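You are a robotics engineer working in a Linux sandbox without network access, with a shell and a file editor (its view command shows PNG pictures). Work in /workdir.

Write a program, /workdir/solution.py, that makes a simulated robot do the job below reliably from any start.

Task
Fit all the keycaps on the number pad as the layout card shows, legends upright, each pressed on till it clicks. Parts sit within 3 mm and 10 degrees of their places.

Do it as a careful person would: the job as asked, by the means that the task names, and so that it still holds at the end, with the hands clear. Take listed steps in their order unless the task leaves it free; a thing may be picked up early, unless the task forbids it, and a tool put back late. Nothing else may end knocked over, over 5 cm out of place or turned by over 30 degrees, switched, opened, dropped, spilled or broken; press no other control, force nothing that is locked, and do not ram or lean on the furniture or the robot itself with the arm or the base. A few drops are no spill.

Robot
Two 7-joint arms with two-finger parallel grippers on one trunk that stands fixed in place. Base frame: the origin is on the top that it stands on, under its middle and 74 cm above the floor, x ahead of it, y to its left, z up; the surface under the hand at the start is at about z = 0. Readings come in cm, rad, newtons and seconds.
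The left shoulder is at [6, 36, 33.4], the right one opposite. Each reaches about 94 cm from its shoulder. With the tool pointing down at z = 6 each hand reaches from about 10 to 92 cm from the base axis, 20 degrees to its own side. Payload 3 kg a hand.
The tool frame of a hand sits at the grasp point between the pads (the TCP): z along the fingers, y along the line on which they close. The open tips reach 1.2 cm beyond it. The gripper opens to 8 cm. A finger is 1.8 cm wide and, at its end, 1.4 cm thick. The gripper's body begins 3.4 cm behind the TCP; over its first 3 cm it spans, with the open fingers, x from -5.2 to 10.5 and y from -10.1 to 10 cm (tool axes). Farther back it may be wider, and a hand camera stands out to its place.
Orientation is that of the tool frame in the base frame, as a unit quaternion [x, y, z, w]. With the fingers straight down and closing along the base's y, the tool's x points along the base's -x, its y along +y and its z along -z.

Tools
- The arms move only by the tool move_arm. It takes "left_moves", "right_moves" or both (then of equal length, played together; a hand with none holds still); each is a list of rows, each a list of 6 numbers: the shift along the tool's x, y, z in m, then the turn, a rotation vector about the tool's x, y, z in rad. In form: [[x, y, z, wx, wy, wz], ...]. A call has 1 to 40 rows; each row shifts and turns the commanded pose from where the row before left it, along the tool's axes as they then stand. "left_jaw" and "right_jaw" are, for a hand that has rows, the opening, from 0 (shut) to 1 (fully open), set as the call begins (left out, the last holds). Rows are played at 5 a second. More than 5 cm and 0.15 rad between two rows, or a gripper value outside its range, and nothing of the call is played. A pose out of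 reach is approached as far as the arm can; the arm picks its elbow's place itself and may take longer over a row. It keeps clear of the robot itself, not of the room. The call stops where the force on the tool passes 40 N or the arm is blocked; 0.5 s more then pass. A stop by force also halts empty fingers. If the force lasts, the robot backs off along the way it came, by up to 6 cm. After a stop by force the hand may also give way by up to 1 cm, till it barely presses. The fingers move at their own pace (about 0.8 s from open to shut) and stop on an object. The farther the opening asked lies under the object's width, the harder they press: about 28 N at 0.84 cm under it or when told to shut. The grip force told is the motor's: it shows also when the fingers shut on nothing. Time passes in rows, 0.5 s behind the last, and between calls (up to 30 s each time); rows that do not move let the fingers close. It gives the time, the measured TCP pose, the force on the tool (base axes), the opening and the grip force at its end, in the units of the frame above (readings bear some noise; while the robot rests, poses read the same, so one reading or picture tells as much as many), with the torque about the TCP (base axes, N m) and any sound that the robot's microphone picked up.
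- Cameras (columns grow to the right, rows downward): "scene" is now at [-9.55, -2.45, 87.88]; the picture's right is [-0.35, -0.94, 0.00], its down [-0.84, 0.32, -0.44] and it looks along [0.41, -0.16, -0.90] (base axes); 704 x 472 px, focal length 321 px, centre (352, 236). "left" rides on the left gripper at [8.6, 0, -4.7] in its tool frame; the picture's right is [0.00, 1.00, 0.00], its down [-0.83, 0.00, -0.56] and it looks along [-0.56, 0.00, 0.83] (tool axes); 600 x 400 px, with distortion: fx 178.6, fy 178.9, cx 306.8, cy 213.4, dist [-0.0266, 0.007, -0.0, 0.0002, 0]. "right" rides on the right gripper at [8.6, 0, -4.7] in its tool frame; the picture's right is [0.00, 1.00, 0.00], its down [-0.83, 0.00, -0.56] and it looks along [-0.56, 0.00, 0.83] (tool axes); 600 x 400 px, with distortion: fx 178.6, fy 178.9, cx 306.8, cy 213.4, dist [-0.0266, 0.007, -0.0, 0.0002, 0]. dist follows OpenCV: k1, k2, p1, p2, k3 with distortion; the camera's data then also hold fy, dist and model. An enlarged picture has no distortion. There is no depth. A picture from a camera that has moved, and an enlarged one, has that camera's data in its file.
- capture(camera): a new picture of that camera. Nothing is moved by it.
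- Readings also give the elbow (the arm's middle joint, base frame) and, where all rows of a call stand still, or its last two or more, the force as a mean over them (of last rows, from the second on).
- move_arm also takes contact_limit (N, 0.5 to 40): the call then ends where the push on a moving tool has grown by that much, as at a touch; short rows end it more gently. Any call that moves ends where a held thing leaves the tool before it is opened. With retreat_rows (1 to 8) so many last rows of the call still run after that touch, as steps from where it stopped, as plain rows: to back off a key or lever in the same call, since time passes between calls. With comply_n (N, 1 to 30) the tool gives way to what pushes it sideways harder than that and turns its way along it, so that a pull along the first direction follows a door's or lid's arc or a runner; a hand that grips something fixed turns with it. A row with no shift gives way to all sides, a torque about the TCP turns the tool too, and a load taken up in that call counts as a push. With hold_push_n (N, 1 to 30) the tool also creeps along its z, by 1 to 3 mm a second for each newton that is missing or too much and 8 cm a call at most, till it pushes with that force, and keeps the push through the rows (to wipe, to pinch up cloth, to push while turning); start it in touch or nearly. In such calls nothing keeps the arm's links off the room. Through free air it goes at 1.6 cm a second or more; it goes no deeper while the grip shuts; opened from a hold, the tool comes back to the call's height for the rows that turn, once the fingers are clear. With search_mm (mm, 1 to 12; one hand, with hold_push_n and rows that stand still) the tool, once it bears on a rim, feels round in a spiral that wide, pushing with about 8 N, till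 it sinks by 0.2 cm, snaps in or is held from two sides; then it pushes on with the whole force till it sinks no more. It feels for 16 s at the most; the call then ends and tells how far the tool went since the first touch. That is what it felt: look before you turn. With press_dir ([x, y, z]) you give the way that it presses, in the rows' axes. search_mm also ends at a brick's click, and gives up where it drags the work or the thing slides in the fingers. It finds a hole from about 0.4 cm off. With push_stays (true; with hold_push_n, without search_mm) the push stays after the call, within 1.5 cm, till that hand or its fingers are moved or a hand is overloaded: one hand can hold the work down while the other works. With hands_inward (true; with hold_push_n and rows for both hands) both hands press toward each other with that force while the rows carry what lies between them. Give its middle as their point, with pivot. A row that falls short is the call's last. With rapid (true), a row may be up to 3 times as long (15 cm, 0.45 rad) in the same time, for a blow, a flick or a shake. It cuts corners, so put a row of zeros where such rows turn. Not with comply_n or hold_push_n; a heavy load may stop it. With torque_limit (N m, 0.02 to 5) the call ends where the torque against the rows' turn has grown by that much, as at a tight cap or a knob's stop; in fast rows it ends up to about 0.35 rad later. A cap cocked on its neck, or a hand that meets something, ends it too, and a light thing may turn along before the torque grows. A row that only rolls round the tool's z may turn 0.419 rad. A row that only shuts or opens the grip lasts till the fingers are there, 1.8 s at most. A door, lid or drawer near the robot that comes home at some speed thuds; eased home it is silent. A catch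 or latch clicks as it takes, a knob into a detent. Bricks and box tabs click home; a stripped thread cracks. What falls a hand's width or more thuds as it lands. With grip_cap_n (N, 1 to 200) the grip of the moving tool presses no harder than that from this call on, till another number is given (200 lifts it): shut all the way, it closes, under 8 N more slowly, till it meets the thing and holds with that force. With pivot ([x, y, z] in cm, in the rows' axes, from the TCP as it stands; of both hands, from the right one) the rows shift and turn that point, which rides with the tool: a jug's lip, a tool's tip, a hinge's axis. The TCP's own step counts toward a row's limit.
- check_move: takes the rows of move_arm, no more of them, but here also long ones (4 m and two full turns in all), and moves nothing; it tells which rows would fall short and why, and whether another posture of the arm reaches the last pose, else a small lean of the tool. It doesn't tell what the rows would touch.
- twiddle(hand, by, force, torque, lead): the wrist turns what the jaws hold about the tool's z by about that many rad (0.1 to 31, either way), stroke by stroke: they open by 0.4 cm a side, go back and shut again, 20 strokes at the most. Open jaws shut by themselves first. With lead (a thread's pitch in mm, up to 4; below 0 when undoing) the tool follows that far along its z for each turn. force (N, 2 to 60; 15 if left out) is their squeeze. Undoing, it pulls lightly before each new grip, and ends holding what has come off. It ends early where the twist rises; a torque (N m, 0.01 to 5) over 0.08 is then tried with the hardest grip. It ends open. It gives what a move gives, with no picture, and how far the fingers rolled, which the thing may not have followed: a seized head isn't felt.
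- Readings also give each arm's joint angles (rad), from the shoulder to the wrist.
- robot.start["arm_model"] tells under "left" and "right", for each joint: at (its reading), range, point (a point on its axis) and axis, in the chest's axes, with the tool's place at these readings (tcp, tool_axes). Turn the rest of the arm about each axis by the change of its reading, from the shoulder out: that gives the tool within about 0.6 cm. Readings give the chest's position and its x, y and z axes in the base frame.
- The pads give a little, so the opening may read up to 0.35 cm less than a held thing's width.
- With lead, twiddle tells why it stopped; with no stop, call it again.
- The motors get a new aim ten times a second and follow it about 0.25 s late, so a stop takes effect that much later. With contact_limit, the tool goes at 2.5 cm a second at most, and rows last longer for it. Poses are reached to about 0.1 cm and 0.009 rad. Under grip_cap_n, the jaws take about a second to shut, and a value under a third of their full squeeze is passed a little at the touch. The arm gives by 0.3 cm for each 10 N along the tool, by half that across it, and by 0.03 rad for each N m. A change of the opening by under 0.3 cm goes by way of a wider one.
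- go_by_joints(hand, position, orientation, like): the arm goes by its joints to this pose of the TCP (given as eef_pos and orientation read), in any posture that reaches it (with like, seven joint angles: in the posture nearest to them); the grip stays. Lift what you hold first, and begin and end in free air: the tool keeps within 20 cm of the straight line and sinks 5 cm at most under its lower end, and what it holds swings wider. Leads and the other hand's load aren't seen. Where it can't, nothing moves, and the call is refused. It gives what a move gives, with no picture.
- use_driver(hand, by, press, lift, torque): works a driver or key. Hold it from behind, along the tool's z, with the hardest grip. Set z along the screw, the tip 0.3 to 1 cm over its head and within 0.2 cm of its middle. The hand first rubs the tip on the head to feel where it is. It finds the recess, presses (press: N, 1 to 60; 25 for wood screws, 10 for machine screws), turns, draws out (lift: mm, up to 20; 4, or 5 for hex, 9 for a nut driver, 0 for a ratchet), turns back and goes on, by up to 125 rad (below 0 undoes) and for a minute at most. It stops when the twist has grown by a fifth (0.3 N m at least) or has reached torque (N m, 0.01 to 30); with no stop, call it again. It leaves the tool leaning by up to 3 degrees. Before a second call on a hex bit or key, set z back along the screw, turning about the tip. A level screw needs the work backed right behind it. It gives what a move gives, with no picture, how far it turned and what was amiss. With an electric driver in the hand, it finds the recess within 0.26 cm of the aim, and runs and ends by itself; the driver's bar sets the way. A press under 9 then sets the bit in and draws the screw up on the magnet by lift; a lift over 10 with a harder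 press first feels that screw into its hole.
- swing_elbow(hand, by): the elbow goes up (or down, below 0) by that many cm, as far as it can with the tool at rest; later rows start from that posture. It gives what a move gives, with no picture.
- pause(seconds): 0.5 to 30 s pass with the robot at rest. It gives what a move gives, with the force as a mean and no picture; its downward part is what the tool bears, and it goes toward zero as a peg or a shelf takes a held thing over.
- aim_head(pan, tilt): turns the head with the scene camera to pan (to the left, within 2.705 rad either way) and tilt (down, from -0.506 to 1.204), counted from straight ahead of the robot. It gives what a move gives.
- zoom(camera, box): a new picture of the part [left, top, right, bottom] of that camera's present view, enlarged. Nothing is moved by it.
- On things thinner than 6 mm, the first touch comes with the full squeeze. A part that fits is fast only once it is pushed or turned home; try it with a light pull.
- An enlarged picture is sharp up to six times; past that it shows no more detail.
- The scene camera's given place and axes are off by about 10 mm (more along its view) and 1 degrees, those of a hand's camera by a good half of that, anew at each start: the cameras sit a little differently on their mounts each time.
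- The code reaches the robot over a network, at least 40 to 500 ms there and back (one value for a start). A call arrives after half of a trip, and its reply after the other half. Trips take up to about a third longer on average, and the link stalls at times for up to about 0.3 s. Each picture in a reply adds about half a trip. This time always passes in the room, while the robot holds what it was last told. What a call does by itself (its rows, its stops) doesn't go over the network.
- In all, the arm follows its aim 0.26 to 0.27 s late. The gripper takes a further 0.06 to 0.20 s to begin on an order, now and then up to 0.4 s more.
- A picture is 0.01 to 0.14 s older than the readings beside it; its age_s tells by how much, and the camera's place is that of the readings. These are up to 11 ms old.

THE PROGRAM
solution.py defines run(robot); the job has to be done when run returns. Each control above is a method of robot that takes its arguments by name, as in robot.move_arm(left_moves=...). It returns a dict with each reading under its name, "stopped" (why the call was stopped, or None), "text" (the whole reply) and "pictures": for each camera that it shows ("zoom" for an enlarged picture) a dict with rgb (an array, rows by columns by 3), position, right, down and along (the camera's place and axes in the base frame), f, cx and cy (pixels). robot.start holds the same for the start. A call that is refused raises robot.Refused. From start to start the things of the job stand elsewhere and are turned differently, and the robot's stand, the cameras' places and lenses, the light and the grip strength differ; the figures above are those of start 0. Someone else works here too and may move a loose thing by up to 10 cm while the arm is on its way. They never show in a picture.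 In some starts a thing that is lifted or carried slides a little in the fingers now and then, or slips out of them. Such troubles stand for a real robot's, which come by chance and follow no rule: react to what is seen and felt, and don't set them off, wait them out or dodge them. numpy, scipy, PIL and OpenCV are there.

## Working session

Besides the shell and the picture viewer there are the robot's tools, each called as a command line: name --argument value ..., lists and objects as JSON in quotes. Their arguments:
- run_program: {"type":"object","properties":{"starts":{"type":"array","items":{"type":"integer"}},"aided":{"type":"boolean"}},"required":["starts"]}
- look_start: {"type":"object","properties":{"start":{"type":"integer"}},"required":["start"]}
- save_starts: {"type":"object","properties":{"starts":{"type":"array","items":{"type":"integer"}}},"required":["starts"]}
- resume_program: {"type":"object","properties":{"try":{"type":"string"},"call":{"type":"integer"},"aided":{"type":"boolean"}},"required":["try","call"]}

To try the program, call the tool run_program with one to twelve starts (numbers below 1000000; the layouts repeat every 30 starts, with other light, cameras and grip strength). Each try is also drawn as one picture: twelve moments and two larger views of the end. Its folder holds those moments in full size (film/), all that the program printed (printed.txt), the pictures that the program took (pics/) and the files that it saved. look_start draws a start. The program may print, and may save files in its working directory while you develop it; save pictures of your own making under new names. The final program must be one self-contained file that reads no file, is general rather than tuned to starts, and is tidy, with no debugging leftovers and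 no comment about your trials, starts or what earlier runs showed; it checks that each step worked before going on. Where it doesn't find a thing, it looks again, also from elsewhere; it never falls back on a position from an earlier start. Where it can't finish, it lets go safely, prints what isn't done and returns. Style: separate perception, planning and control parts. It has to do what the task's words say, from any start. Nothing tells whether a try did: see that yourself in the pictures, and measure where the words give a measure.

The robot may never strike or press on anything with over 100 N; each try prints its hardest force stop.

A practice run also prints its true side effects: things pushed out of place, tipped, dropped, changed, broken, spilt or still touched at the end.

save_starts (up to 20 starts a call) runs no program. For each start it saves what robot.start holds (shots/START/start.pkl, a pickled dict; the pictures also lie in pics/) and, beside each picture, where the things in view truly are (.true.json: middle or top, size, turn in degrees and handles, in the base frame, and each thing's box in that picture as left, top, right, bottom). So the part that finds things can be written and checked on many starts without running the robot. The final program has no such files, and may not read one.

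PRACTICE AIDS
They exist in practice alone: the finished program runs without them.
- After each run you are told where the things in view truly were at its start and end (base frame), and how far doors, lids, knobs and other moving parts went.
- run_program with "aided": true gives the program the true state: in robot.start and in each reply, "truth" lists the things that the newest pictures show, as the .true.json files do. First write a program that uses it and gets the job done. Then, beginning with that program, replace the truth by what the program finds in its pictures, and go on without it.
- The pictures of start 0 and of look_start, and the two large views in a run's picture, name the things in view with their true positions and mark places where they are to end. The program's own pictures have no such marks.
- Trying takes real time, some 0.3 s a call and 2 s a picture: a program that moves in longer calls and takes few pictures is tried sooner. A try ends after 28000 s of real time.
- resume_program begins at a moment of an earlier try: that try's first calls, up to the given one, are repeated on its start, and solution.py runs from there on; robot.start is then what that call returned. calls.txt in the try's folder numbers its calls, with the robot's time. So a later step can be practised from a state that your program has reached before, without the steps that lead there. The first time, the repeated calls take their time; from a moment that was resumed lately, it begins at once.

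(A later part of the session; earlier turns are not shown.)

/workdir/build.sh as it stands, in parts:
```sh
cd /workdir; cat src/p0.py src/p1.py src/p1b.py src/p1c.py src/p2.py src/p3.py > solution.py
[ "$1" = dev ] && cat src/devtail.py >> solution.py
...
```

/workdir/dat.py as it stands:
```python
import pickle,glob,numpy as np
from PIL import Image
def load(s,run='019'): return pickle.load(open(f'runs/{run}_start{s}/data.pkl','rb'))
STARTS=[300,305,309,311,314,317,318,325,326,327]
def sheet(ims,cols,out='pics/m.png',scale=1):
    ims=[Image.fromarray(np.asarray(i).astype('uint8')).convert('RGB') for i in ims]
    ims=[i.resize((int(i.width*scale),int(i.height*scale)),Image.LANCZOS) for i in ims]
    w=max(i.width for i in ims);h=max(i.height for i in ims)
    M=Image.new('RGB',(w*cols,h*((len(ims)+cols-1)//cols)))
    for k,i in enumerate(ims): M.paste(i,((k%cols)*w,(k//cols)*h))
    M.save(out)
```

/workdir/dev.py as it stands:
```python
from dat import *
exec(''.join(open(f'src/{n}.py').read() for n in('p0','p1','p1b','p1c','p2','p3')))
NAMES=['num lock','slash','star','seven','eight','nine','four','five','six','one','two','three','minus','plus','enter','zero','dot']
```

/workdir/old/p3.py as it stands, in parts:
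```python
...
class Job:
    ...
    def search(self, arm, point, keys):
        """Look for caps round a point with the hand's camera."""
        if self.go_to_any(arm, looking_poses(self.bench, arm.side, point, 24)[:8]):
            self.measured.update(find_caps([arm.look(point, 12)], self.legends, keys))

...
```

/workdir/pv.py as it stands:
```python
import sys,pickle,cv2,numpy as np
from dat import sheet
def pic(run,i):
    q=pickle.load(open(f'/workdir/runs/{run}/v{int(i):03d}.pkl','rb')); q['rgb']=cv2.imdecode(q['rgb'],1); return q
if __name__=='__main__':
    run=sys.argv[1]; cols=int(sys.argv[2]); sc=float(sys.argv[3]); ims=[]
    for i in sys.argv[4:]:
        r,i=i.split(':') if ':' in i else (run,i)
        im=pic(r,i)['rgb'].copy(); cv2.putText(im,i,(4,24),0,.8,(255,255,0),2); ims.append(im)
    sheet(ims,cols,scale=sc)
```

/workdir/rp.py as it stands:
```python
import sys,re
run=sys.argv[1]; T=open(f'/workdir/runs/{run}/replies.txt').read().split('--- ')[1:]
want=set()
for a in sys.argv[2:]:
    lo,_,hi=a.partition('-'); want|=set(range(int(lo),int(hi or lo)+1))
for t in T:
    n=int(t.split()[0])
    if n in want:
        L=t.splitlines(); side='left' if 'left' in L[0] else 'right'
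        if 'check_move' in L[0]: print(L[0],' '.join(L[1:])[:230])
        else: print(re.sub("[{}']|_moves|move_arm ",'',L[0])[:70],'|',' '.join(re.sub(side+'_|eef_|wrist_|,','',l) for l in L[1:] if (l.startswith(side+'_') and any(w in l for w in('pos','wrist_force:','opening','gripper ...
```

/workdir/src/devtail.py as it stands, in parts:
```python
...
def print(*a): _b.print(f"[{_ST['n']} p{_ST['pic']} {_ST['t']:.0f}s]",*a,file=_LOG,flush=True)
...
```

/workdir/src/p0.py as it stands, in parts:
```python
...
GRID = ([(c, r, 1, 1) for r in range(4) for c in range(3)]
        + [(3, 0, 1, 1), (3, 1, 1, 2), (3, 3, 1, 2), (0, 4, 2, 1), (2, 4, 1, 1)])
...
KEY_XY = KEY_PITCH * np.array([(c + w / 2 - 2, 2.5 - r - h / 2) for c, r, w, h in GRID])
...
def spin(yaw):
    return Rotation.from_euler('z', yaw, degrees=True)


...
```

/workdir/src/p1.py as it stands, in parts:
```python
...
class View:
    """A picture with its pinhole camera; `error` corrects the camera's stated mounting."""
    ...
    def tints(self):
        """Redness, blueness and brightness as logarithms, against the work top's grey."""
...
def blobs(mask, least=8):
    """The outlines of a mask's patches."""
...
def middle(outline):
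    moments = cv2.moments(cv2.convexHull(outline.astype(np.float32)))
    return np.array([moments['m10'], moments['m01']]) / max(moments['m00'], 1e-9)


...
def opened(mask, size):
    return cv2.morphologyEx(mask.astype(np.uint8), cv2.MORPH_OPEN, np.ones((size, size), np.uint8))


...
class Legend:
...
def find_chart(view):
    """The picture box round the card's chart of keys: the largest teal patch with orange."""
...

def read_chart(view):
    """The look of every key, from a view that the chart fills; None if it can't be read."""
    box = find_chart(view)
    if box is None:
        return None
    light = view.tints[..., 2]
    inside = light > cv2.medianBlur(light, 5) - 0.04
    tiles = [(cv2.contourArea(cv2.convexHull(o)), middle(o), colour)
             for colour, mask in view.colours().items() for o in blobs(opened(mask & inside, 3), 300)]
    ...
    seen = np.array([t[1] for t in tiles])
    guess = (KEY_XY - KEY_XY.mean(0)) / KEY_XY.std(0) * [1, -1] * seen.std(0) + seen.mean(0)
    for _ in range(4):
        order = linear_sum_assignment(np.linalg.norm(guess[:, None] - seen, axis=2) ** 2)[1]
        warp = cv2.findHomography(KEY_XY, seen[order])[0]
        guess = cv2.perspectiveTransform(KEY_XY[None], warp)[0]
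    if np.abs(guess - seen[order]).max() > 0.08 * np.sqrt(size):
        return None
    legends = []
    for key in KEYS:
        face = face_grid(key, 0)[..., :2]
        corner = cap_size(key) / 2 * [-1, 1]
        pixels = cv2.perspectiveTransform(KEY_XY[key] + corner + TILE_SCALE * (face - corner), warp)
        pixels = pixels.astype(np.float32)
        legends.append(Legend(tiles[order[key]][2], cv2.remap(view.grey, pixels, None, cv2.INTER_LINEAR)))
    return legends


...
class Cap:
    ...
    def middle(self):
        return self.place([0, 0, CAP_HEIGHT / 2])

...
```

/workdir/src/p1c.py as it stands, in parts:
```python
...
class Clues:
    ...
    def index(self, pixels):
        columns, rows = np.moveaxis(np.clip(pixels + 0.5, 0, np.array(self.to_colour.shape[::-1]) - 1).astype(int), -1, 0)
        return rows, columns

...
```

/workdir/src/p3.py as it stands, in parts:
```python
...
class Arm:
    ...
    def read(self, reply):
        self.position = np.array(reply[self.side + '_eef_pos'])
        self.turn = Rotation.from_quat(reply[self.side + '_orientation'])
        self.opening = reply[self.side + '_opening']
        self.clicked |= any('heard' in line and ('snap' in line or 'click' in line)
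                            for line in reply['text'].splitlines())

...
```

View /workdir/pics/m.png

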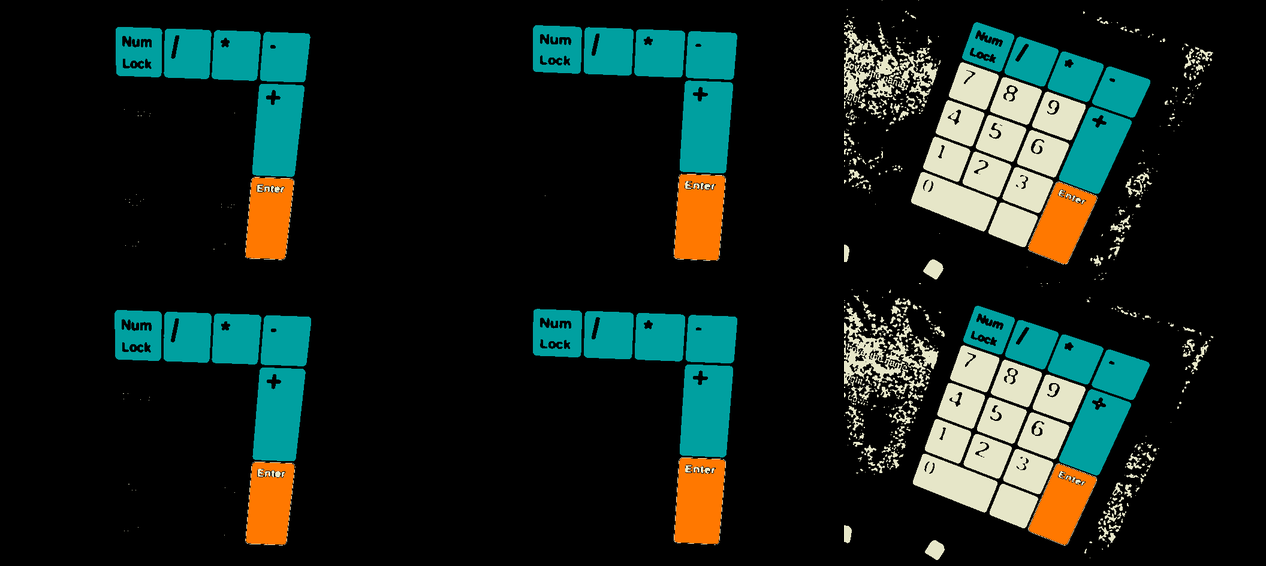

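```bash
cd /workdir; python3 - <<'E'
P='src/p1.py'; a=open(P).read(); i=a.index('def read_chart'); j=a.index('    legends = []\n')
a=a[:i]+'''def match_grid(seen):
    """The warp from the pad's frame to the tiles' middles, each key's tile, and the worst gap in pixels."""
    fits = []
    for roll in range(-36, 37, 12):
        guess = spin(roll).apply(np.insert(KEY_XY * [1, -1], 2, 0, 1))[:, :2]
        guess = (guess - guess.mean(0)) / guess.std(0) * seen.std(0) + seen.mean(0)
        for _ in range(4):
            order = linear_sum_assignment(np.linalg.norm(guess[:, None] - seen, axis=2) ** 2)[1]
            warp = cv2.findHomography(KEY_XY, seen[order])[0]
            guess = cv2.perspectiveTransform(KEY_XY[None], warp)[0]
        fits.append((warp, order, np.abs(guess - seen[order]).max()))
    return min(fits, key=lambda fit: fit[2])


def read_chart(view):
    """The look of every key, from a view that the chart fills; None if it can't be read."""
    box = find_chart(view)
    if box is None:
        return None
    light, colours = view.tints[..., 2], view.colours()
    dyed = colours['teal'] | colours['orange']
    colours['cream'] = (light > np.median(light[colours['teal']]) + 0.5) & ~dyed
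    inside = light > cv2.medianBlur(light, 5) - 0.04
    tiles = [(cv2.contourArea(cv2.convexHull(o)), middle(o), colour)
             for colour, mask in colours.items() for o in blobs(opened(mask & inside, 3), 300)]
    size = (box[2] - box[0]) * (box[3] - box[1]) / 36
    tiles = [t for t in tiles if 0.3 * size < t[0] < 2.8 * size
             and box[0] < t[1][0] < box[2] and box[1] < t[1][1] < box[3]]
    if len(tiles) < len(GRID):
        return None
    warp, order, gap = match_grid(np.array([t[1] for t in tiles]))
    if gap > 0.08 * np.sqrt(size):
        return None
'''+a[j:]
open(P,'w').write(a)
E
cat > v25.py <<'E'
from dev import *
from pv import pic
import glob,os
ref=[Legend(*l) for l in pickle.load(open('runs/030_start0/legends.pkl','rb'))]
seen=set()
for d in sorted(glob.glob('runs/*_start*'),reverse=True):
    run=d[5:]; s=run.split('start')[1]
    if s in seen or not os.path.exists(d+'/v008.pkl'): continue
    seen.add(s); out=[]
    for i in range(1,9):
        v=View(pic(run,i))
        if v.f>1000 and v.position[2]>70 and find_chart(v) and np.ptp(np.reshape(find_chart(v),(2,2))[:,1])>400:
            L=read_chart(v)
            if L is None: out.append((i,None)); continue
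            b=find_chart(v); l=v.tints[...,2]
            out.append((i,round(min(float(cv2.matchTemplate(a.face,b.face[2:-2,2:-2],cv2.TM_CCOEFF_NORMED).max()) for a,b in zip(L,ref)),2),all(a.colour==b.colour for a,b in zip(L,ref)),round(float(np.percentile(l,85)-np.median(l[v.colours()['teal']])),2)))
    print(run,out)
E
python3 v25.py
```

```text
035_start9 [(2, 0.95, True, 0.82), (4, 0.97, True, 0.82), (6, 0.99, True, 0.83)]
035_start5 [(2, 0.95, True, 0.81), (4, 0.96, True, 0.81), (6, 0.99, True, 0.81)]
035_start27 [(2, 0.95, True, 0.81)]
035_start24 [(2, 0.95, True, 0.84), (4, 0.92, True, 0.84), (6, 0.98, True, 0.83)]
035_start17 [(2, 0.95, True, 0.81), (4, 0.97, True, 0.81), (6, 0.99, True, 0.81)]
035_start14 [(2, 0.95, True, 0.79)]
030_start0 [(2, 0.95, True, 0.81), (4, 0.96, True, 0.8), (6, 1.0, True, 0.8)]
026_start1 [(2, 0.95, True, 0.85), (4, 0.94, True, 0.86), (6, 0.99, True, 0.84)]
```

```bash
cd /workdir; cat > rf.py <<'E'
import sys,re
d='runs/'+sys.argv[1]; name=sys.argv[2]
T={int(x.split()[0]):x for x in open(d+'/replies.txt').read().split('--- ')[1:]}
L=open(d+'/log.txt').read().splitlines()
for i,l in enumerate(L):
    if '] fetch' in l and name in l:
        a=int(l[1:].split()[0]); b=int(L[i+1][1:].split()[0])
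        m=re.search(r'fetch (\w).*?\] (-?\d+) tilt \d+ \((\d+), (-?\d+), [\d.]+, (-?[\d.]+), \[(.*?)\]',l)
        h=(int(m[2])+int(m[3])+180)%360-180
        out=[re.sub(r"the arm would meet|right hand|left hand|these rows would fall short|and 0.0 rad|short by|the robot's",'',' '.join(T[n].splitlines()[1:]))[:110] for n in range(a+1,b+1) if 'check_move' in T[n].splitlines()[0]]
        if out: print(a,m[1],'h',h,'p',m[4],'lev',m[5],m[6],'|',len(out),out[-1])
E
python3 rf.py 035_start14 slash; python3 rp.py 035_start14 274-279; python3 rp.py 035_start9 104-108; grep -n "fetch.*eight" -A4 runs/030_start14/log.txt | grep -v refused | cut -c1-150 | head -20
```

```text
239 l h -33 p 53 lev 0.0 -0.78, -1.0 | 1  would fall short: row 3 (row 3:   body;  3.5 cm ; another posture of the arm reaches the last pose)
240 l h -18 p 53 lev 0.0 -0.78, 1.0 | 1  would fall short: row 2 (row 2:   body;  0.6 cm ; another posture of the arm reaches the last pose)
241 l h -33 p 54 lev 0.13 -0.78, 0.0 | 1  would fall short: row 2, 3 (row 2:   body;  0.6 cm ; another posture of the arm reaches the last pose)
242 l h -33 p 52 lev -0.1 -0.78, 0.0 | 1  would fall short: row 2, 3 (row 2:   body;  1.2 cm ; another posture of the arm reaches the last pose)
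243 l h -48 p 50 lev -0.1 -0.77, -2.0 | 1  would fall short: row 2, 3 (row 2:   body;  2.5 cm ; no clear posture reaches the last pose from here; it doe
244 l h -18 p 53 lev 0.0 -0.78, 2.0 | 1  would fall short: row 2 (row 2:   body;  0.6 cm ; another posture of the arm reaches the last pose)
245 l h -48 p 47 lev -0.1 -0.76, -2.0 | 1  would fall short: row 2, 3 (row 2:   body;  2.7 cm ; no clear posture reaches the last pose from here; it doe
246 l h -33 p 50 lev -0.1 -0.77, -1.0 | 1  would fall short: row 2, 3 (row 2:   body;  1.2 cm ; another posture of the arm reaches the last pose)
247 l h -48 p 53 lev 0.0 -0.78, -2.0 | 1  would fall short: row 2, 3 (row 2:   body;  2.4 cm ; no clear posture reaches the last pose from here; it doe
248 l h -33 p 54 lev 0.13 -0.66, 0.0 | 1  would fall short: row 3 (row 3:   body;  3.5 cm ; another posture of the arm reaches the last pose)
249 l h -18 p 50 lev 0.13 -0.77, -2.0 | 1  would fall short: row 2 (row 2:   body;  0.9 cm ; another posture of the arm reaches the last pose)
250 l h -33 p 52 lev -0.1 -0.65, 0.0 | 1  would fall short: row 2 (row 2:   body;  0.8 cm ; another posture of the arm reaches the last pose)
251 l h 12 p 50 lev 0.13 -0.77, 2.0 | 1  would fall short: row 2 (row 2:   body;  0.3 cm ; another posture of the arm reaches the last pose)
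252 l h -18 p 50 lev 0.13 -0.77, -1.0 | 1  would fall short: row 2 (row 2:   body;  1.2 cm ; another posture of the arm reaches the last pose)
253 l h -48 p 50 lev 0.13 -0.77, -1.0 | 1  would fall short: row 2, 3 (row 2:   body;  3.0 cm ; no clear posture reaches the last pose from here; it doe
254 l h -18 p 50 lev 0.13 -0.64, 0.0 | 1  would fall short: row 2 (row 2:   body;  1.1 cm ; another posture of the arm reaches the last pose)
255 l h -48 p 44 lev -0.1 -0.76, -2.0 | 1  would fall short: row 2, 3 (row 2:   body;  3.0 cm ; no clear posture reaches the last pose from here; it doe
256 l h -3 p 50 lev 0.13 -0.77, 2.0 | 1  would fall short: row 2 (row 2:   body;  1.1 cm ; another posture of the arm reaches the last pose)
257 l h -48 p 47 lev -0.1 -0.76, -1.0 | 1  would fall short: row 2, 3 (row 2:   body;  3.1 cm ; no clear posture reaches the last pose from here; it doe
258 l h 12 p 47 lev -0.1 -0.76, 2.0 | 1  would fall short: row 2 (row 2:   body;  1.4 cm ; another posture of the arm reaches the last pose)
259 l h -33 p 47 lev 0.14 -0.76, -2.0 | 1  would fall short: row 2 (row 2:   body;  1.3 cm ; another posture of the arm reaches the last pose)
260 l h -3 p 50 lev 0.13 -0.77, 1.0 | 1  would fall short: row 2 (row 2:   body;  1.2 cm ; another posture of the arm reaches the last pose)
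261 l h 12 p 50 lev 0.13 -0.77, 1.0 | 1  would fall short: row 2 (row 2:   body;  1.1 cm ; another posture of the arm reaches the last pose)
262 l h 27 p 50 lev 0.13 -0.77, 1.0 | 1  would fall short: row 3, 4 (row 3:   body;  2.3 cm ; no clear posture reaches the last pose from here; it doe
263 l h -33 p 50 lev -0.1 -0.64, 0.0 | 1  would fall short: row 2 (row 2:   body;  1.5 cm ; another posture of the arm reaches the last pose)
264 l h 42 p 56 lev -0.03 -0.79, 0.0 | 1  would fall short: row 3, 4 (row 3:   body;  4.5 cm ; no clear posture reaches the last pose from here; it doe
273 r h -33 p 53 lev 0.0 -0.78, -1.0 | 1 every row is in reach
283 r h -18 p 53 lev 0.0 -0.78, 1.0 | 1  would fall short: row 3 (row 3:   body;  0.6 cm ; another posture of the arm reaches the last pose)
284 r h -18 p 53 lev 0.0 -0.78, 2.0 | 1  would fall short: row 3 (row 3:   body;  0.6 cm ; another posture of the arm reaches the last pose)
285 r h -33 p 50 lev -0.1 -0.77, -1.0 | 1  would fall short: row 3 (row 3:   body;  1.2 cm ; another posture of the arm reaches the last pose)
286 r h -33 p 54 lev 0.13 -0.66, 0.0 | 1  would fall short: row 4, 5 (row 4:   body;  0.3 cm ; another posture of the arm reaches the last pose)
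287 r h 12 p 50 lev 0.13 -0.77, 2.0 | 1  would fall short: row 3 (row 3:   body;  0.4 cm ; another posture of the arm reaches the last pose)
288 r h -18 p 50 lev 0.13 -0.77, -2.0 | 1  would fall short: row 4 (row 4:   body;  1.0 cm ; another posture of the arm reaches the last pose)
289 r h -18 p 50 lev 0.13 -0.64, 0.0 | 1  would fall short: row 3 (row 3:   body;  1.1 cm ; another posture of the arm reaches the last pose)
290 r h -18 p 50 lev 0.13 -0.77, -1.0 | 1  would fall short: row 3 (row 3:   body;  1.2 cm ; another posture of the arm reaches the last pose)
291 r h -3 p 50 lev 0.13 -0.77, 2.0 | 1  would fall short: row 3 (row 3:   body;  1.0 cm ; another posture of the arm reaches the last pose)
292 r h 12 p 47 lev -0.1 -0.76, 2.0 | 1  would fall short: row 3 (row 3:   body;  1.5 cm ; another posture of the arm reaches the last pose)
293 r h -33 p 47 lev 0.14 -0.76, -2.0 | 1  would fall short: row 3 (row 3:   body;  1.2 cm ; another posture of the arm reaches the last pose)
294 r h -33 p 50 lev -0.1 -0.64, 0.0 | 1  would fall short: row 3 (row 3:   body;  1.5 cm ; another posture of the arm reaches the last pose)
295 r h -3 p 50 lev 0.13 -0.77, 1.0 | 1  would fall short: row 3 (row 3:   body;  1.2 cm ; another posture of the arm reaches the last pose)
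296 r h -3 p 50 lev 0.13 -0.64, 0.0 | 1  would fall short: row 3 (row 3:   body;  1.0 cm ; another posture of the arm reaches the last pose)
304 l h -48 p 50 lev 0.13 -0.77, 0.0 | 1  would fall short: row 3, 4 (row 3:   body;  3.2 cm ; no clear posture reaches the last pose from here; it doe
305 l h 27 p 47 lev -0.1 -0.76, 1.0 | 1  would fall short: row 3, 4 (row 3:   body;  2.2 cm ; no clear posture reaches the last pose from here; it doe
306 l h -3 p 50 lev 0.13 -0.64, 0.0 | 1  would fall short: row 3 (row 3:   body;  0.5 cm ; another posture of the arm reaches the last pose)
307 l h 27 p 53 lev -0.1 -0.78, -1.0 | 1  would fall short: row 4, 5 (row 4:   body;  2.3 cm ; no clear posture reaches the last pose from here; it doe
308 l h 27 p 50 lev 0.13 -0.77, 0.0 | 1  would fall short: row 4, 5 (row 4:   body;  2.3 cm ; no clear posture reaches the last pose from here; it doe
309 l h 42 p 56 lev -0.03 -0.68, 0.0 | 1  would fall short: row 4, 5 (row 4:   body;  3.6 cm ; no clear posture reaches the last pose from here; it doe
310 l h 42 p 54 lev -0.1 -0.66, 0.0 | 1  would fall short: row 4, 5 (row 4:   body;  3.8 cm ; no clear posture reaches the last pose from here; it doe
311 l h 12 p 50 lev 0.13 -0.64, 0.0 | 1  would fall short: row 3 (row 3:   body;  1.1 cm ; another posture of the arm reaches the last pose)
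312 l h 27 p 50 lev 0.13 -0.64, 0.0 | 1  would fall short: row 4, 5 (row 4:   body;  2.0 cm ; no clear posture reaches the last pose from here; it doe
274 check_move {'right_moves': 4} every row is in reach
275 right: 15, right_jaw: 0.6185702445724276 | pos: [21.21 32.28 5.9] force: [0.6 0.1 0.5] opening: 4.95 gripper_force: 0.1
276 zoom camera: right, box: [226, 200, 365, 293] | 
277 right: 6 | pos: [18.77 33.9 3.78] force: [0.0 0.5 -0.3] opening: 4.95 gripper_force: 0.0 right hand out of reach approached as far as the arm can: row 5 (row 5: the arm would meet the robot's body; short by 0.8 cm and 0.0 rad)
278 right: 2 | pos: [18.79 33.9 3.8] force: [-0.1 0.1 -0.6] opening: 4.95 gripper_force: 0.1 right hand out of reach approached as far as the arm can: row 1 (row 1: the arm would meet the robot's body; short by 0.7 cm and 0.0 rad)
279 right: 2 | pos: [18.79 33.9 3.79] force: [-0.6 0.4 0.3] opening: 4.95 gripper_force: 0.0 right hand out of reach approached as far as the arm can: row 1 (row 1: the arm would meet the robot's body; short by 0.8 cm and 0.0 rad)
104 right: 5, right_jaw: 0.5749958116168011 | pos: [14.74 -22.52 6.05] force: [0.0 -0.5 -0.9] opening: 4.67 gripper_force: 0.1
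105 zoom camera: right, box: [234, 197, 357, 279] | 
106 right: 6 | pos: [12.27 -24.17 3.73] force: [0.2 -0.3 0.4] opening: 4.67 gripper_force: 0.0 right hand out of reach approached as far as the arm can: row 5 (row 5: the arm would meet the robot's body; short by 0.7 cm and 0.0 rad)
107 right: 2 | pos: [12.3 -24.18 3.63] force: [-0.1 -0.1 0.1] opening: 4.67 gripper_force: 0.0 right hand out of reach approached as far as the arm can: row 1 (row 1: the arm would meet the robot's body; short by 0.5 cm and 0.0 rad)
108 right: 2 | pos: [12.31 -24.18 3.63] force: [-0.4 0.7 -0.8] opening: 4.67 gripper_force: 0.2 right hand out of reach approached as far as the arm can: row 1 (row 1: the arm would meet the robot's body; short by 0.5 cm and 0.0 rad)
216:[688 p106 1023s] fetch left eight [4.1, 22.1, 0.6] 79 tilt 0 (210, 50, 2.38, -0.1, -0.77)
217-[691 p107 1030s]   sight [4.11, 22.07, 0.0] 78.5 ('err', [-0.09, 0.07, -0.03], 0.5, 'tilt', 0)
218-[694 p107 1035s]     lower 5 False pinch 0.52 F [-0.8, 0.3, -0.5] 
219-[697 p107 1040s]   held [-1.13, -0.0, 1.75] opening 1.51
220-[701 p107 1050s]     lower 3 False pinch 1.23 F [-0.5, -0.2, -0.3] 
```

```bash
cd /workdir && ls && wc -l src/* && cat build.sh
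```

```text
__pycache__
an1.py
an2.py
build.sh
cal.pkl
dat.py
dev.py
geo1.py
geo2.py
lay.py
lib0.py
lib1.py
mont.py
ob.pkl
old
pics
pl.py
pv.py
rf.py
rp.py
runs
shots
sight.pkl
sm.py
solution.py
src
start0
v1.py
v10.py
v11.py
v12.py
v13.py
v14.py
v15.py
v16.py
v17.py
v18.py
v19.py
v2.py
v20.py
v21.py
v22.py
v23.py
v24.py
v25.py
v3.py
v4.py
v5.py
v6.py
v7.py
v8.py
v9.py
x1.npy
   73 src/devtail.py
   35 src/p0.py
  326 src/p1.py
  195 src/p1b.py
  100 src/p1c.py
  396 src/p2.py
  693 src/p3.py
   34 src/x1.py
   20 src/x2.py
   29 src/x3.py
   56 src/x4.py
    8 src/x5.py
 1965 total
cd /workdir; cat src/p0.py src/p1.py src/p1b.py src/p1c.py src/p2.py src/p3.py > solution.py
[ "$1" = dev ] && cat src/devtail.py >> solution.py
python3 -m py_compile solution.py && wc -l solution.py
```

```bash
cd /workdir && cat src/p0.py src/p1.py
```

```text
"""Fit the keycaps on the number pad as the layout card shows.

Lengths are in cm and angles in degrees, in the robot's base frame, unless a name says otherwise.
"""
import re
from contextlib import suppress
from dataclasses import dataclass, replace

import cv2
import numpy as np
from scipy.optimize import least_squares, linear_sum_assignment
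from scipy.spatial.transform import Rotation

# ======================================================================================
# The parts
# ======================================================================================

KEY_PITCH = 1.905
# Each key's first column and row, width and height on the pad's grid of 4 by 5.
GRID = ([(c, r, 1, 1) for r in range(4) for c in range(3)]
        + [(3, 0, 1, 1), (3, 1, 1, 2), (3, 3, 1, 2), (0, 4, 2, 1), (2, 4, 1, 1)])
# Each key's middle in the pad's frame: x to the right, y toward the name.
KEY_XY = KEY_PITCH * np.array([(c + w / 2 - 2, 2.5 - r - h / 2) for c, r, w, h in GRID])
KEYS = range(len(GRID))
CAP_BASE, CAP_TOP, CAP_HEIGHT = 1.8, 1.33, 1.14
TRAY_SIDE, TRAY_FLOOR = 18.0, 0.4


def spin(yaw):
    return Rotation.from_euler('z', yaw, degrees=True)


def wrap(angle, period=360):
    return (angle + period / 2) % period - period / 2


# ======================================================================================
# Perception
# ======================================================================================

class View:
    """A picture with its pinhole camera; `error` corrects the camera's stated mounting."""

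    def __init__(self, picture, error=None):
        self.picture = picture
        self.rgb = np.asarray(picture['rgb'])[..., :3]
        self.centre = np.array([picture['cx'], picture['cy']], float)
        self.correct(np.zeros(7) if error is None else error)
        self.grey = cv2.GaussianBlur(self.rgb.mean(2).astype(np.float32), (0, 0), 0.7)
        self._tints = None

    def correct(self, error):
        """error: shift and turn (rad) in the camera's axes, then the focal length's share."""
        axes = np.array([self.picture[k] for k in ('right', 'down', 'along')], float).T
        self.position = np.array(self.picture['position']) + axes @ error[:3]
        self.axes = axes @ Rotation.from_rotvec(error[3:6]).as_matrix()
        self.f = self.picture['f'] * (1 + error[6])
        return self

    def project(self, points):
        local = (np.asarray(points) - self.position) @ self.axes
        return local[..., :2] / np.maximum(local[..., 2:], 0.1) * self.f + self.centre

    def locate(self, pixels, z):
        """Where the pixels' rays meet the level z."""
        flat = (np.asarray(pixels, float) - self.centre) / self.f
        rays = np.concatenate([flat, np.ones_like(flat[..., :1])], -1) @ self.axes.T
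        return self.position + rays * (z - self.position[2]) / np.minimum(rays[..., 2:], -0.02)

    def scale(self, point):
        """Pixels to the cm at a point."""
        return self.f / np.linalg.norm(point - self.position)

    def shows(self, points, border=2):
        pixels = self.project(points)
        return np.all((pixels > border) & (pixels < np.array(self.rgb.shape[1::-1]) - border), -1)

    def sample(self, image, points):
        pixels = self.project(points).astype(np.float32)
        return cv2.remap(image, pixels[..., 0], pixels[..., 1], cv2.INTER_LINEAR)

    @property
    def tints(self):
        """Redness, blueness and brightness as logarithms, against the work top's grey."""
        if self._tints is None:
            log = np.log(cv2.GaussianBlur(self.rgb.astype(np.float32), (0, 0), 1.0) + 5)
            tints = np.dstack([log[..., 0] - log[..., 1], log[..., 2] - log[..., 1], log.mean(2)])
            rows, columns = np.mgrid[:tints.shape[0]:6, :tints.shape[1]:6]
            ground = self.locate(np.dstack([columns, rows]), 0)
            on_top = (abs(ground[..., 0] - 25) < 21) & (abs(ground[..., 1]) < 42)
            grey = tints[::6, ::6][on_top] if on_top.sum() > 200 else tints.reshape(-1, 3)
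            self._tints = tints - np.median(grey, 0).astype(np.float32)
        return self._tints

    def colours(self):
        """Masks of the three colours that the caps come in."""
        red, blue = self.tints[..., 0], self.tints[..., 1]
        return {'teal': red < -0.25,
                'orange': (red > 0.35) & (blue < -0.15),
                'cream': (red - blue > 0.11) & (red < 0.25) & (red > -0.05) & (blue > -0.5)}


def blobs(mask, least=8):
    """The outlines of a mask's patches."""
    outlines = cv2.findContours(mask.astype(np.uint8), cv2.RETR_CCOMP, cv2.CHAIN_APPROX_NONE)
    if not outlines[0]:
        return []
    return [o[:, 0] for o, link in zip(outlines[0], outlines[1][0])
            if link[3] < 0 and cv2.contourArea(o) >= least]


def middle(outline):
    moments = cv2.moments(cv2.convexHull(outline.astype(np.float32)))
    return np.array([moments['m10'], moments['m01']]) / max(moments['m00'], 1e-9)


def area(view, outline, z):
    """An outline's area in square cm, if it lies at the level z."""
    return cv2.contourArea(view.locate(cv2.convexHull(outline)[:, 0], z)[:, :2].astype(np.float32))


def opened(mask, size):
    return cv2.morphologyEx(mask.astype(np.uint8), cv2.MORPH_OPEN, np.ones((size, size), np.uint8))


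def closed(mask, size):
    return cv2.morphologyEx(mask.astype(np.uint8), cv2.MORPH_CLOSE, np.ones((size, size), np.uint8))


# ---- the layout card -----------------------------------------------------------------

TILE_SCALE = 1.24  # a cm of a cap's top, measured on the card's tiles at the pad's own size
FACE_CELL = 0.03
LEGIBLE = 0.7


@dataclass
class Legend:
    colour: str
    face: np.ndarray


def face_grid(key, margin):
    """Points on the printed part of a cap's top (a long cap's first square), as a picture."""
    reach = np.arange(-19 - margin, 20 + margin) * FACE_CELL
    x, y = np.meshgrid(reach, -reach)
    extra = cap_size(key)
    return np.dstack([x - extra[0] / 2, y + extra[1] / 2, np.full_like(x, CAP_HEIGHT)])


def find_chart(view):
    """The picture box round the card's chart of keys: the largest teal patch with orange."""
    colours = view.colours()
    best = None
    for outline in blobs(closed(colours['teal'] | colours['orange'], 5), 150):
        x, y, w, h = cv2.boundingRect(outline)
        teal, orange = (colours[c][y:y + h, x:x + w].sum() for c in ('teal', 'orange'))
        if 0.15 * teal < orange < 0.5 * teal and 0.8 < h / w < 1.7 and (best is None or teal > best[0]):
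            best = teal, (x - 0.1 * w, y - 0.1 * h, x + 1.1 * w, y + 1.1 * h)


def match_grid(seen):
    """The warp from the pad's frame to the tiles' middles, each key's tile, and the worst gap in pixels."""
    fits = []
    for roll in range(-36, 37, 12):
        guess = spin(roll).apply(np.insert(KEY_XY * [1, -1], 2, 0, 1))[:, :2]
        guess = (guess - guess.mean(0)) / guess.std(0) * seen.std(0) + seen.mean(0)
        for _ in range(4):
            order = linear_sum_assignment(np.linalg.norm(guess[:, None] - seen, axis=2) ** 2)[1]
            warp = cv2.findHomography(KEY_XY, seen[order])[0]
            guess = cv2.perspectiveTransform(KEY_XY[None], warp)[0]
        fits.append((warp, order, np.abs(guess - seen[order]).max()))
    return min(fits, key=lambda fit: fit[2])


def read_chart(view):
    """The look of every key, from a view that the chart fills; None if it can't be read."""
    box = find_chart(view)
    if box is None:
        return None
    light, colours = view.tints[..., 2], view.colours()
    dyed = colours['teal'] | colours['orange']
    colours['cream'] = (light > np.median(light[colours['teal']]) + 0.5) & ~dyed
    inside = light > cv2.medianBlur(light, 5) - 0.04
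    tiles = [(cv2.contourArea(cv2.convexHull(o)), middle(o), colour)
             for colour, mask in colours.items() for o in blobs(opened(mask & inside, 3), 300)]
    size = (box[2] - box[0]) * (box[3] - box[1]) / 36
    tiles = [t for t in tiles if 0.3 * size < t[0] < 2.8 * size
             and box[0] < t[1][0] < box[2] and box[1] < t[1][1] < box[3]]
    if len(tiles) < len(GRID):
        return None
    warp, order, gap = match_grid(np.array([t[1] for t in tiles]))
    if gap > 0.08 * np.sqrt(size):
        return None
    legends = []
    for key in KEYS:
        face = face_grid(key, 0)[..., :2]
        corner = cap_size(key) / 2 * [-1, 1]
        pixels = cv2.perspectiveTransform(KEY_XY[key] + corner + TILE_SCALE * (face - corner), warp)
        pixels = pixels.astype(np.float32)
        legends.append(Legend(tiles[order[key]][2], cv2.remap(view.grey, pixels, None, cv2.INTER_LINEAR)))
    return legends


# ---- keycaps -------------------------------------------------------------------------

def cap_size(key):
    """A cap's extra length along its x and y, over that of a square one."""
    return KEY_PITCH * (np.array(GRID[key][2:]) - 1.0)


def rounded_square(side, extra, radius, z):
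    angles = np.radians([q + a for q in (0, 90, 180, 270) for a in (1, 30, 60, 89)])
    arc = np.c_[np.cos(angles), np.sin(angles)]
    return np.c_[np.sign(arc) * ((side + extra) / 2 - radius) + radius * arc, np.full(len(arc), z)]


def cap_shape(extra):
    """Points whose hull is a cap, about the middle of its base."""
    return np.vstack([rounded_square(CAP_BASE, extra, 0.11, 0), rounded_square(CAP_TOP, extra, 0.2, CAP_HEIGHT)])


def outside(pixels, corners):
    """How far the pixels lie outside the corners' hull."""
    hull = corners[cv2.convexHull(corners.astype(np.float32), returnPoints=False)[:, 0]]
    edges = np.roll(hull, -1, 0) - hull
    normals = np.c_[edges[:, 1], -edges[:, 0]] / (np.linalg.norm(edges, axis=1)[:, None] + 1e-9)
    return (pixels @ normals.T - (hull * normals).sum(1)).max(1)


def trace(view, outline):
    """A patch's outline anew, halfway between its own colour and that round it."""
    x, y, w, h = cv2.boundingRect(outline)
    pad = max(6, min(w, h) // 4)
    x0, y0 = max(x - pad, 0), max(y - pad, 0)
    tints = view.tints[y0:y + h + pad, x0:x + w + pad]
    patch = cv2.fillConvexPoly(np.zeros(tints.shape[:2], np.uint8), cv2.convexHull(outline - [x0, y0]), 1)
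    near = cv2.dilate(patch, np.ones((pad, pad), np.uint8))
    if near.all():
        return outline
    own, ground = np.median(tints[patch > 0], 0), np.median(tints[near == 0], 0)
    way = (own - ground)[:2]
    share = (tints[..., :2] - ground[:2]) @ way / (way @ way + 1e-6)
    core = cv2.erode(patch, np.ones((pad, pad), np.uint8))
    found = blobs(opened(((share > 0.5) & (near > 0) & (tints[..., 2] > own[2] - 0.9)) | (core > 0), 3))
    return max(found, key=cv2.contourArea) + [x0, y0] if found else outline


@dataclass
class Cap:
    """A cap's pose (the middle of its base, and its turn); if it stands upright, also its outline in a view."""
    key: int
    position: np.ndarray
    turn: Rotation
    sighting: tuple = None

    @property
    def yaw(self):
        """Taken from the more level one of its x and y."""
        x, y = self.turn.apply([[1, 0, 0], [0, 1, 0]])
        return np.degrees(np.arctan2(x[1], x[0]) if abs(x[2]) <= abs(y[2]) else np.arctan2(-y[0], y[1]))

    @property
    def middle(self):
        return self.place([0, 0, CAP_HEIGHT / 2])

    @property
    def points(self):
        return self.place(cap_shape(cap_size(self.key)))

    def place(self, points):
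        points = np.asarray(points, float)
        return self.turn.apply(points.reshape(-1, 3)).reshape(points.shape) + self.position


def read_legend(view, cap, legend, margin=4):
    """How well the cap's top bears the legend (up to 1), and where that puts the cap."""
    face = view.sample(view.grey, cap.place(face_grid(cap.key, margin)))
    scores = cv2.matchTemplate(face, legend.face, cv2.TM_CCOEFF_NORMED)
    row, column = np.unravel_index(scores.argmax(), scores.shape)
    return scores.max(), cap.place(np.array([column - margin, margin - row, 0]) * FACE_CELL)


def shows_cap(view, cap, legend):
    """Whether the view shows the cap just where it is thought to be."""
    score, position = read_legend(view, cap, legend, margin=12)
    return score > LEGIBLE and np.linalg.norm(position - cap.position) < 0.17


def cap_outlines(view, colour):
    """Outlines of the patches of that colour that are as large as a cap."""
    scale = view.scale(view.locate(np.array(view.rgb.shape[1::-1]) / 2, 0.6))
    coloured = view.colours()[colour]
    mask = closed(opened(coloured, 2), max(3, int(0.3 * scale)))
    for patch in blobs(mask):
        if cv2.contourArea(patch) < 14 * scale ** 2:
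            cv2.fillPoly(mask, [patch], 1)
    outlines = []
    for patch in blobs(opened(mask, max(3, int(0.3 * scale))), 0.4 * scale ** 2):
        if 1.2 < area(view, patch, 0.6) < 14 and view.shows(view.locate(patch, 0.6), 3).all():
            if coloured[cv2.fillPoly(np.zeros_like(mask), [patch], 1) > 0].mean() > 0.6:
                outlines.append(trace(view, patch))
    return outlines


def fit_cap(cap):
    """The cap, shifted and turned on its level till it fills its outline; and the misfit in cm."""
    view, outline = cap.sighting
    outline, scale = outline[::max(1, len(outline) // 80)].astype(float), view.scale(cap.middle)
    shape = cap_shape(cap_size(cap.key))

    def moved(change):
        return replace(cap, position=cap.position + np.r_[change[:2], 0], turn=spin(change[2]) * cap.turn)

    def misfit(change):
        bleed = change[3]
        return np.r_[outside(outline, view.project(moved(change).place(shape))) / scale - bleed, 2 * bleed]

    fit = least_squares(misfit, np.zeros(4), loss='cauchy', f_scale=0.04, x_scale='jac', max_nfev=30, ftol=1e-4)
    return moved(fit.x), np.percentile(np.abs(fit.fun), 70)


def fit_upright(view, outline, key):
    """An upright cap of that key's size in an outline; which way its legend faces is left open."""
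    level = TRAY_FLOOR / 2
    centre, sides, angle = cv2.minAreaRect(view.locate(outline, level + 0.45)[:, :2].astype(np.float32))
    extra = cap_size(key)
    if (sides[0] > sides[1]) != (extra[0] > extra[1]):
        angle += 90
    return min((fit_cap(Cap(key, np.r_[centre, level], spin(angle + off), (view, outline)))
                for off in ((0,) if extra.any() else (0, 45))), key=lambda fit: fit[1])


def best_reading(view, cap, key, legends):
    """A fitted cap taken for that key: its score, and its pose with the legend's way up."""
    same = np.array_equal(cap_size(key), cap_size(cap.key))
    quarters = range(4) if not cap_size(key).any() else (0, 2) if same else (1, 3)
    trials = [replace(cap, key=key, turn=spin(cap.yaw + 90 * q)) for q in quarters]
    return max(((read_legend(view, trial, legends[key])[0], trial) for trial in trials), key=lambda r: r[0])


def find_caps(views, legends, keys):
    """The upright caps of those keys that the views show, by key."""
    spots = []
    for view in views:
        for colour in {legends[key].colour for key in keys}:
            for outline in cap_outlines(view, colour):
                long = max(cv2.minAreaRect(view.locate(outline, 0.6)[:, :2].astype(np.float32))[1]) > 3.15
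                alike = [k for k in KEYS if legends[k].colour == colour and cap_size(k).any() == long]
                cap, misfit = fit_upright(view, outline, alike[0]) if alike else (None, np.inf)
                if misfit < 0.12:
                    readings = {k: best_reading(view, cap, k, legends) for k in alike}
                    spots.append((max(score for score, _ in readings.values()), cap.position, readings))
    distinct = []
    for spot in sorted(spots, key=lambda spot: -spot[0]):
        if spot[0] > LEGIBLE and all(np.linalg.norm(spot[1] - other[1]) > 1.2 for other in distinct):
            distinct.append(spot)
    scores = np.array([[spot[2].get(k, [0])[0] for k in KEYS] for spot in distinct]).reshape(-1, len(KEYS))
    return {key: distinct[i][2][key][1] for i, key in zip(*linear_sum_assignment(-scores))
            if key in keys and scores[i, key] > max(LEGIBLE, distinct[i][0] - 0.04)}
```

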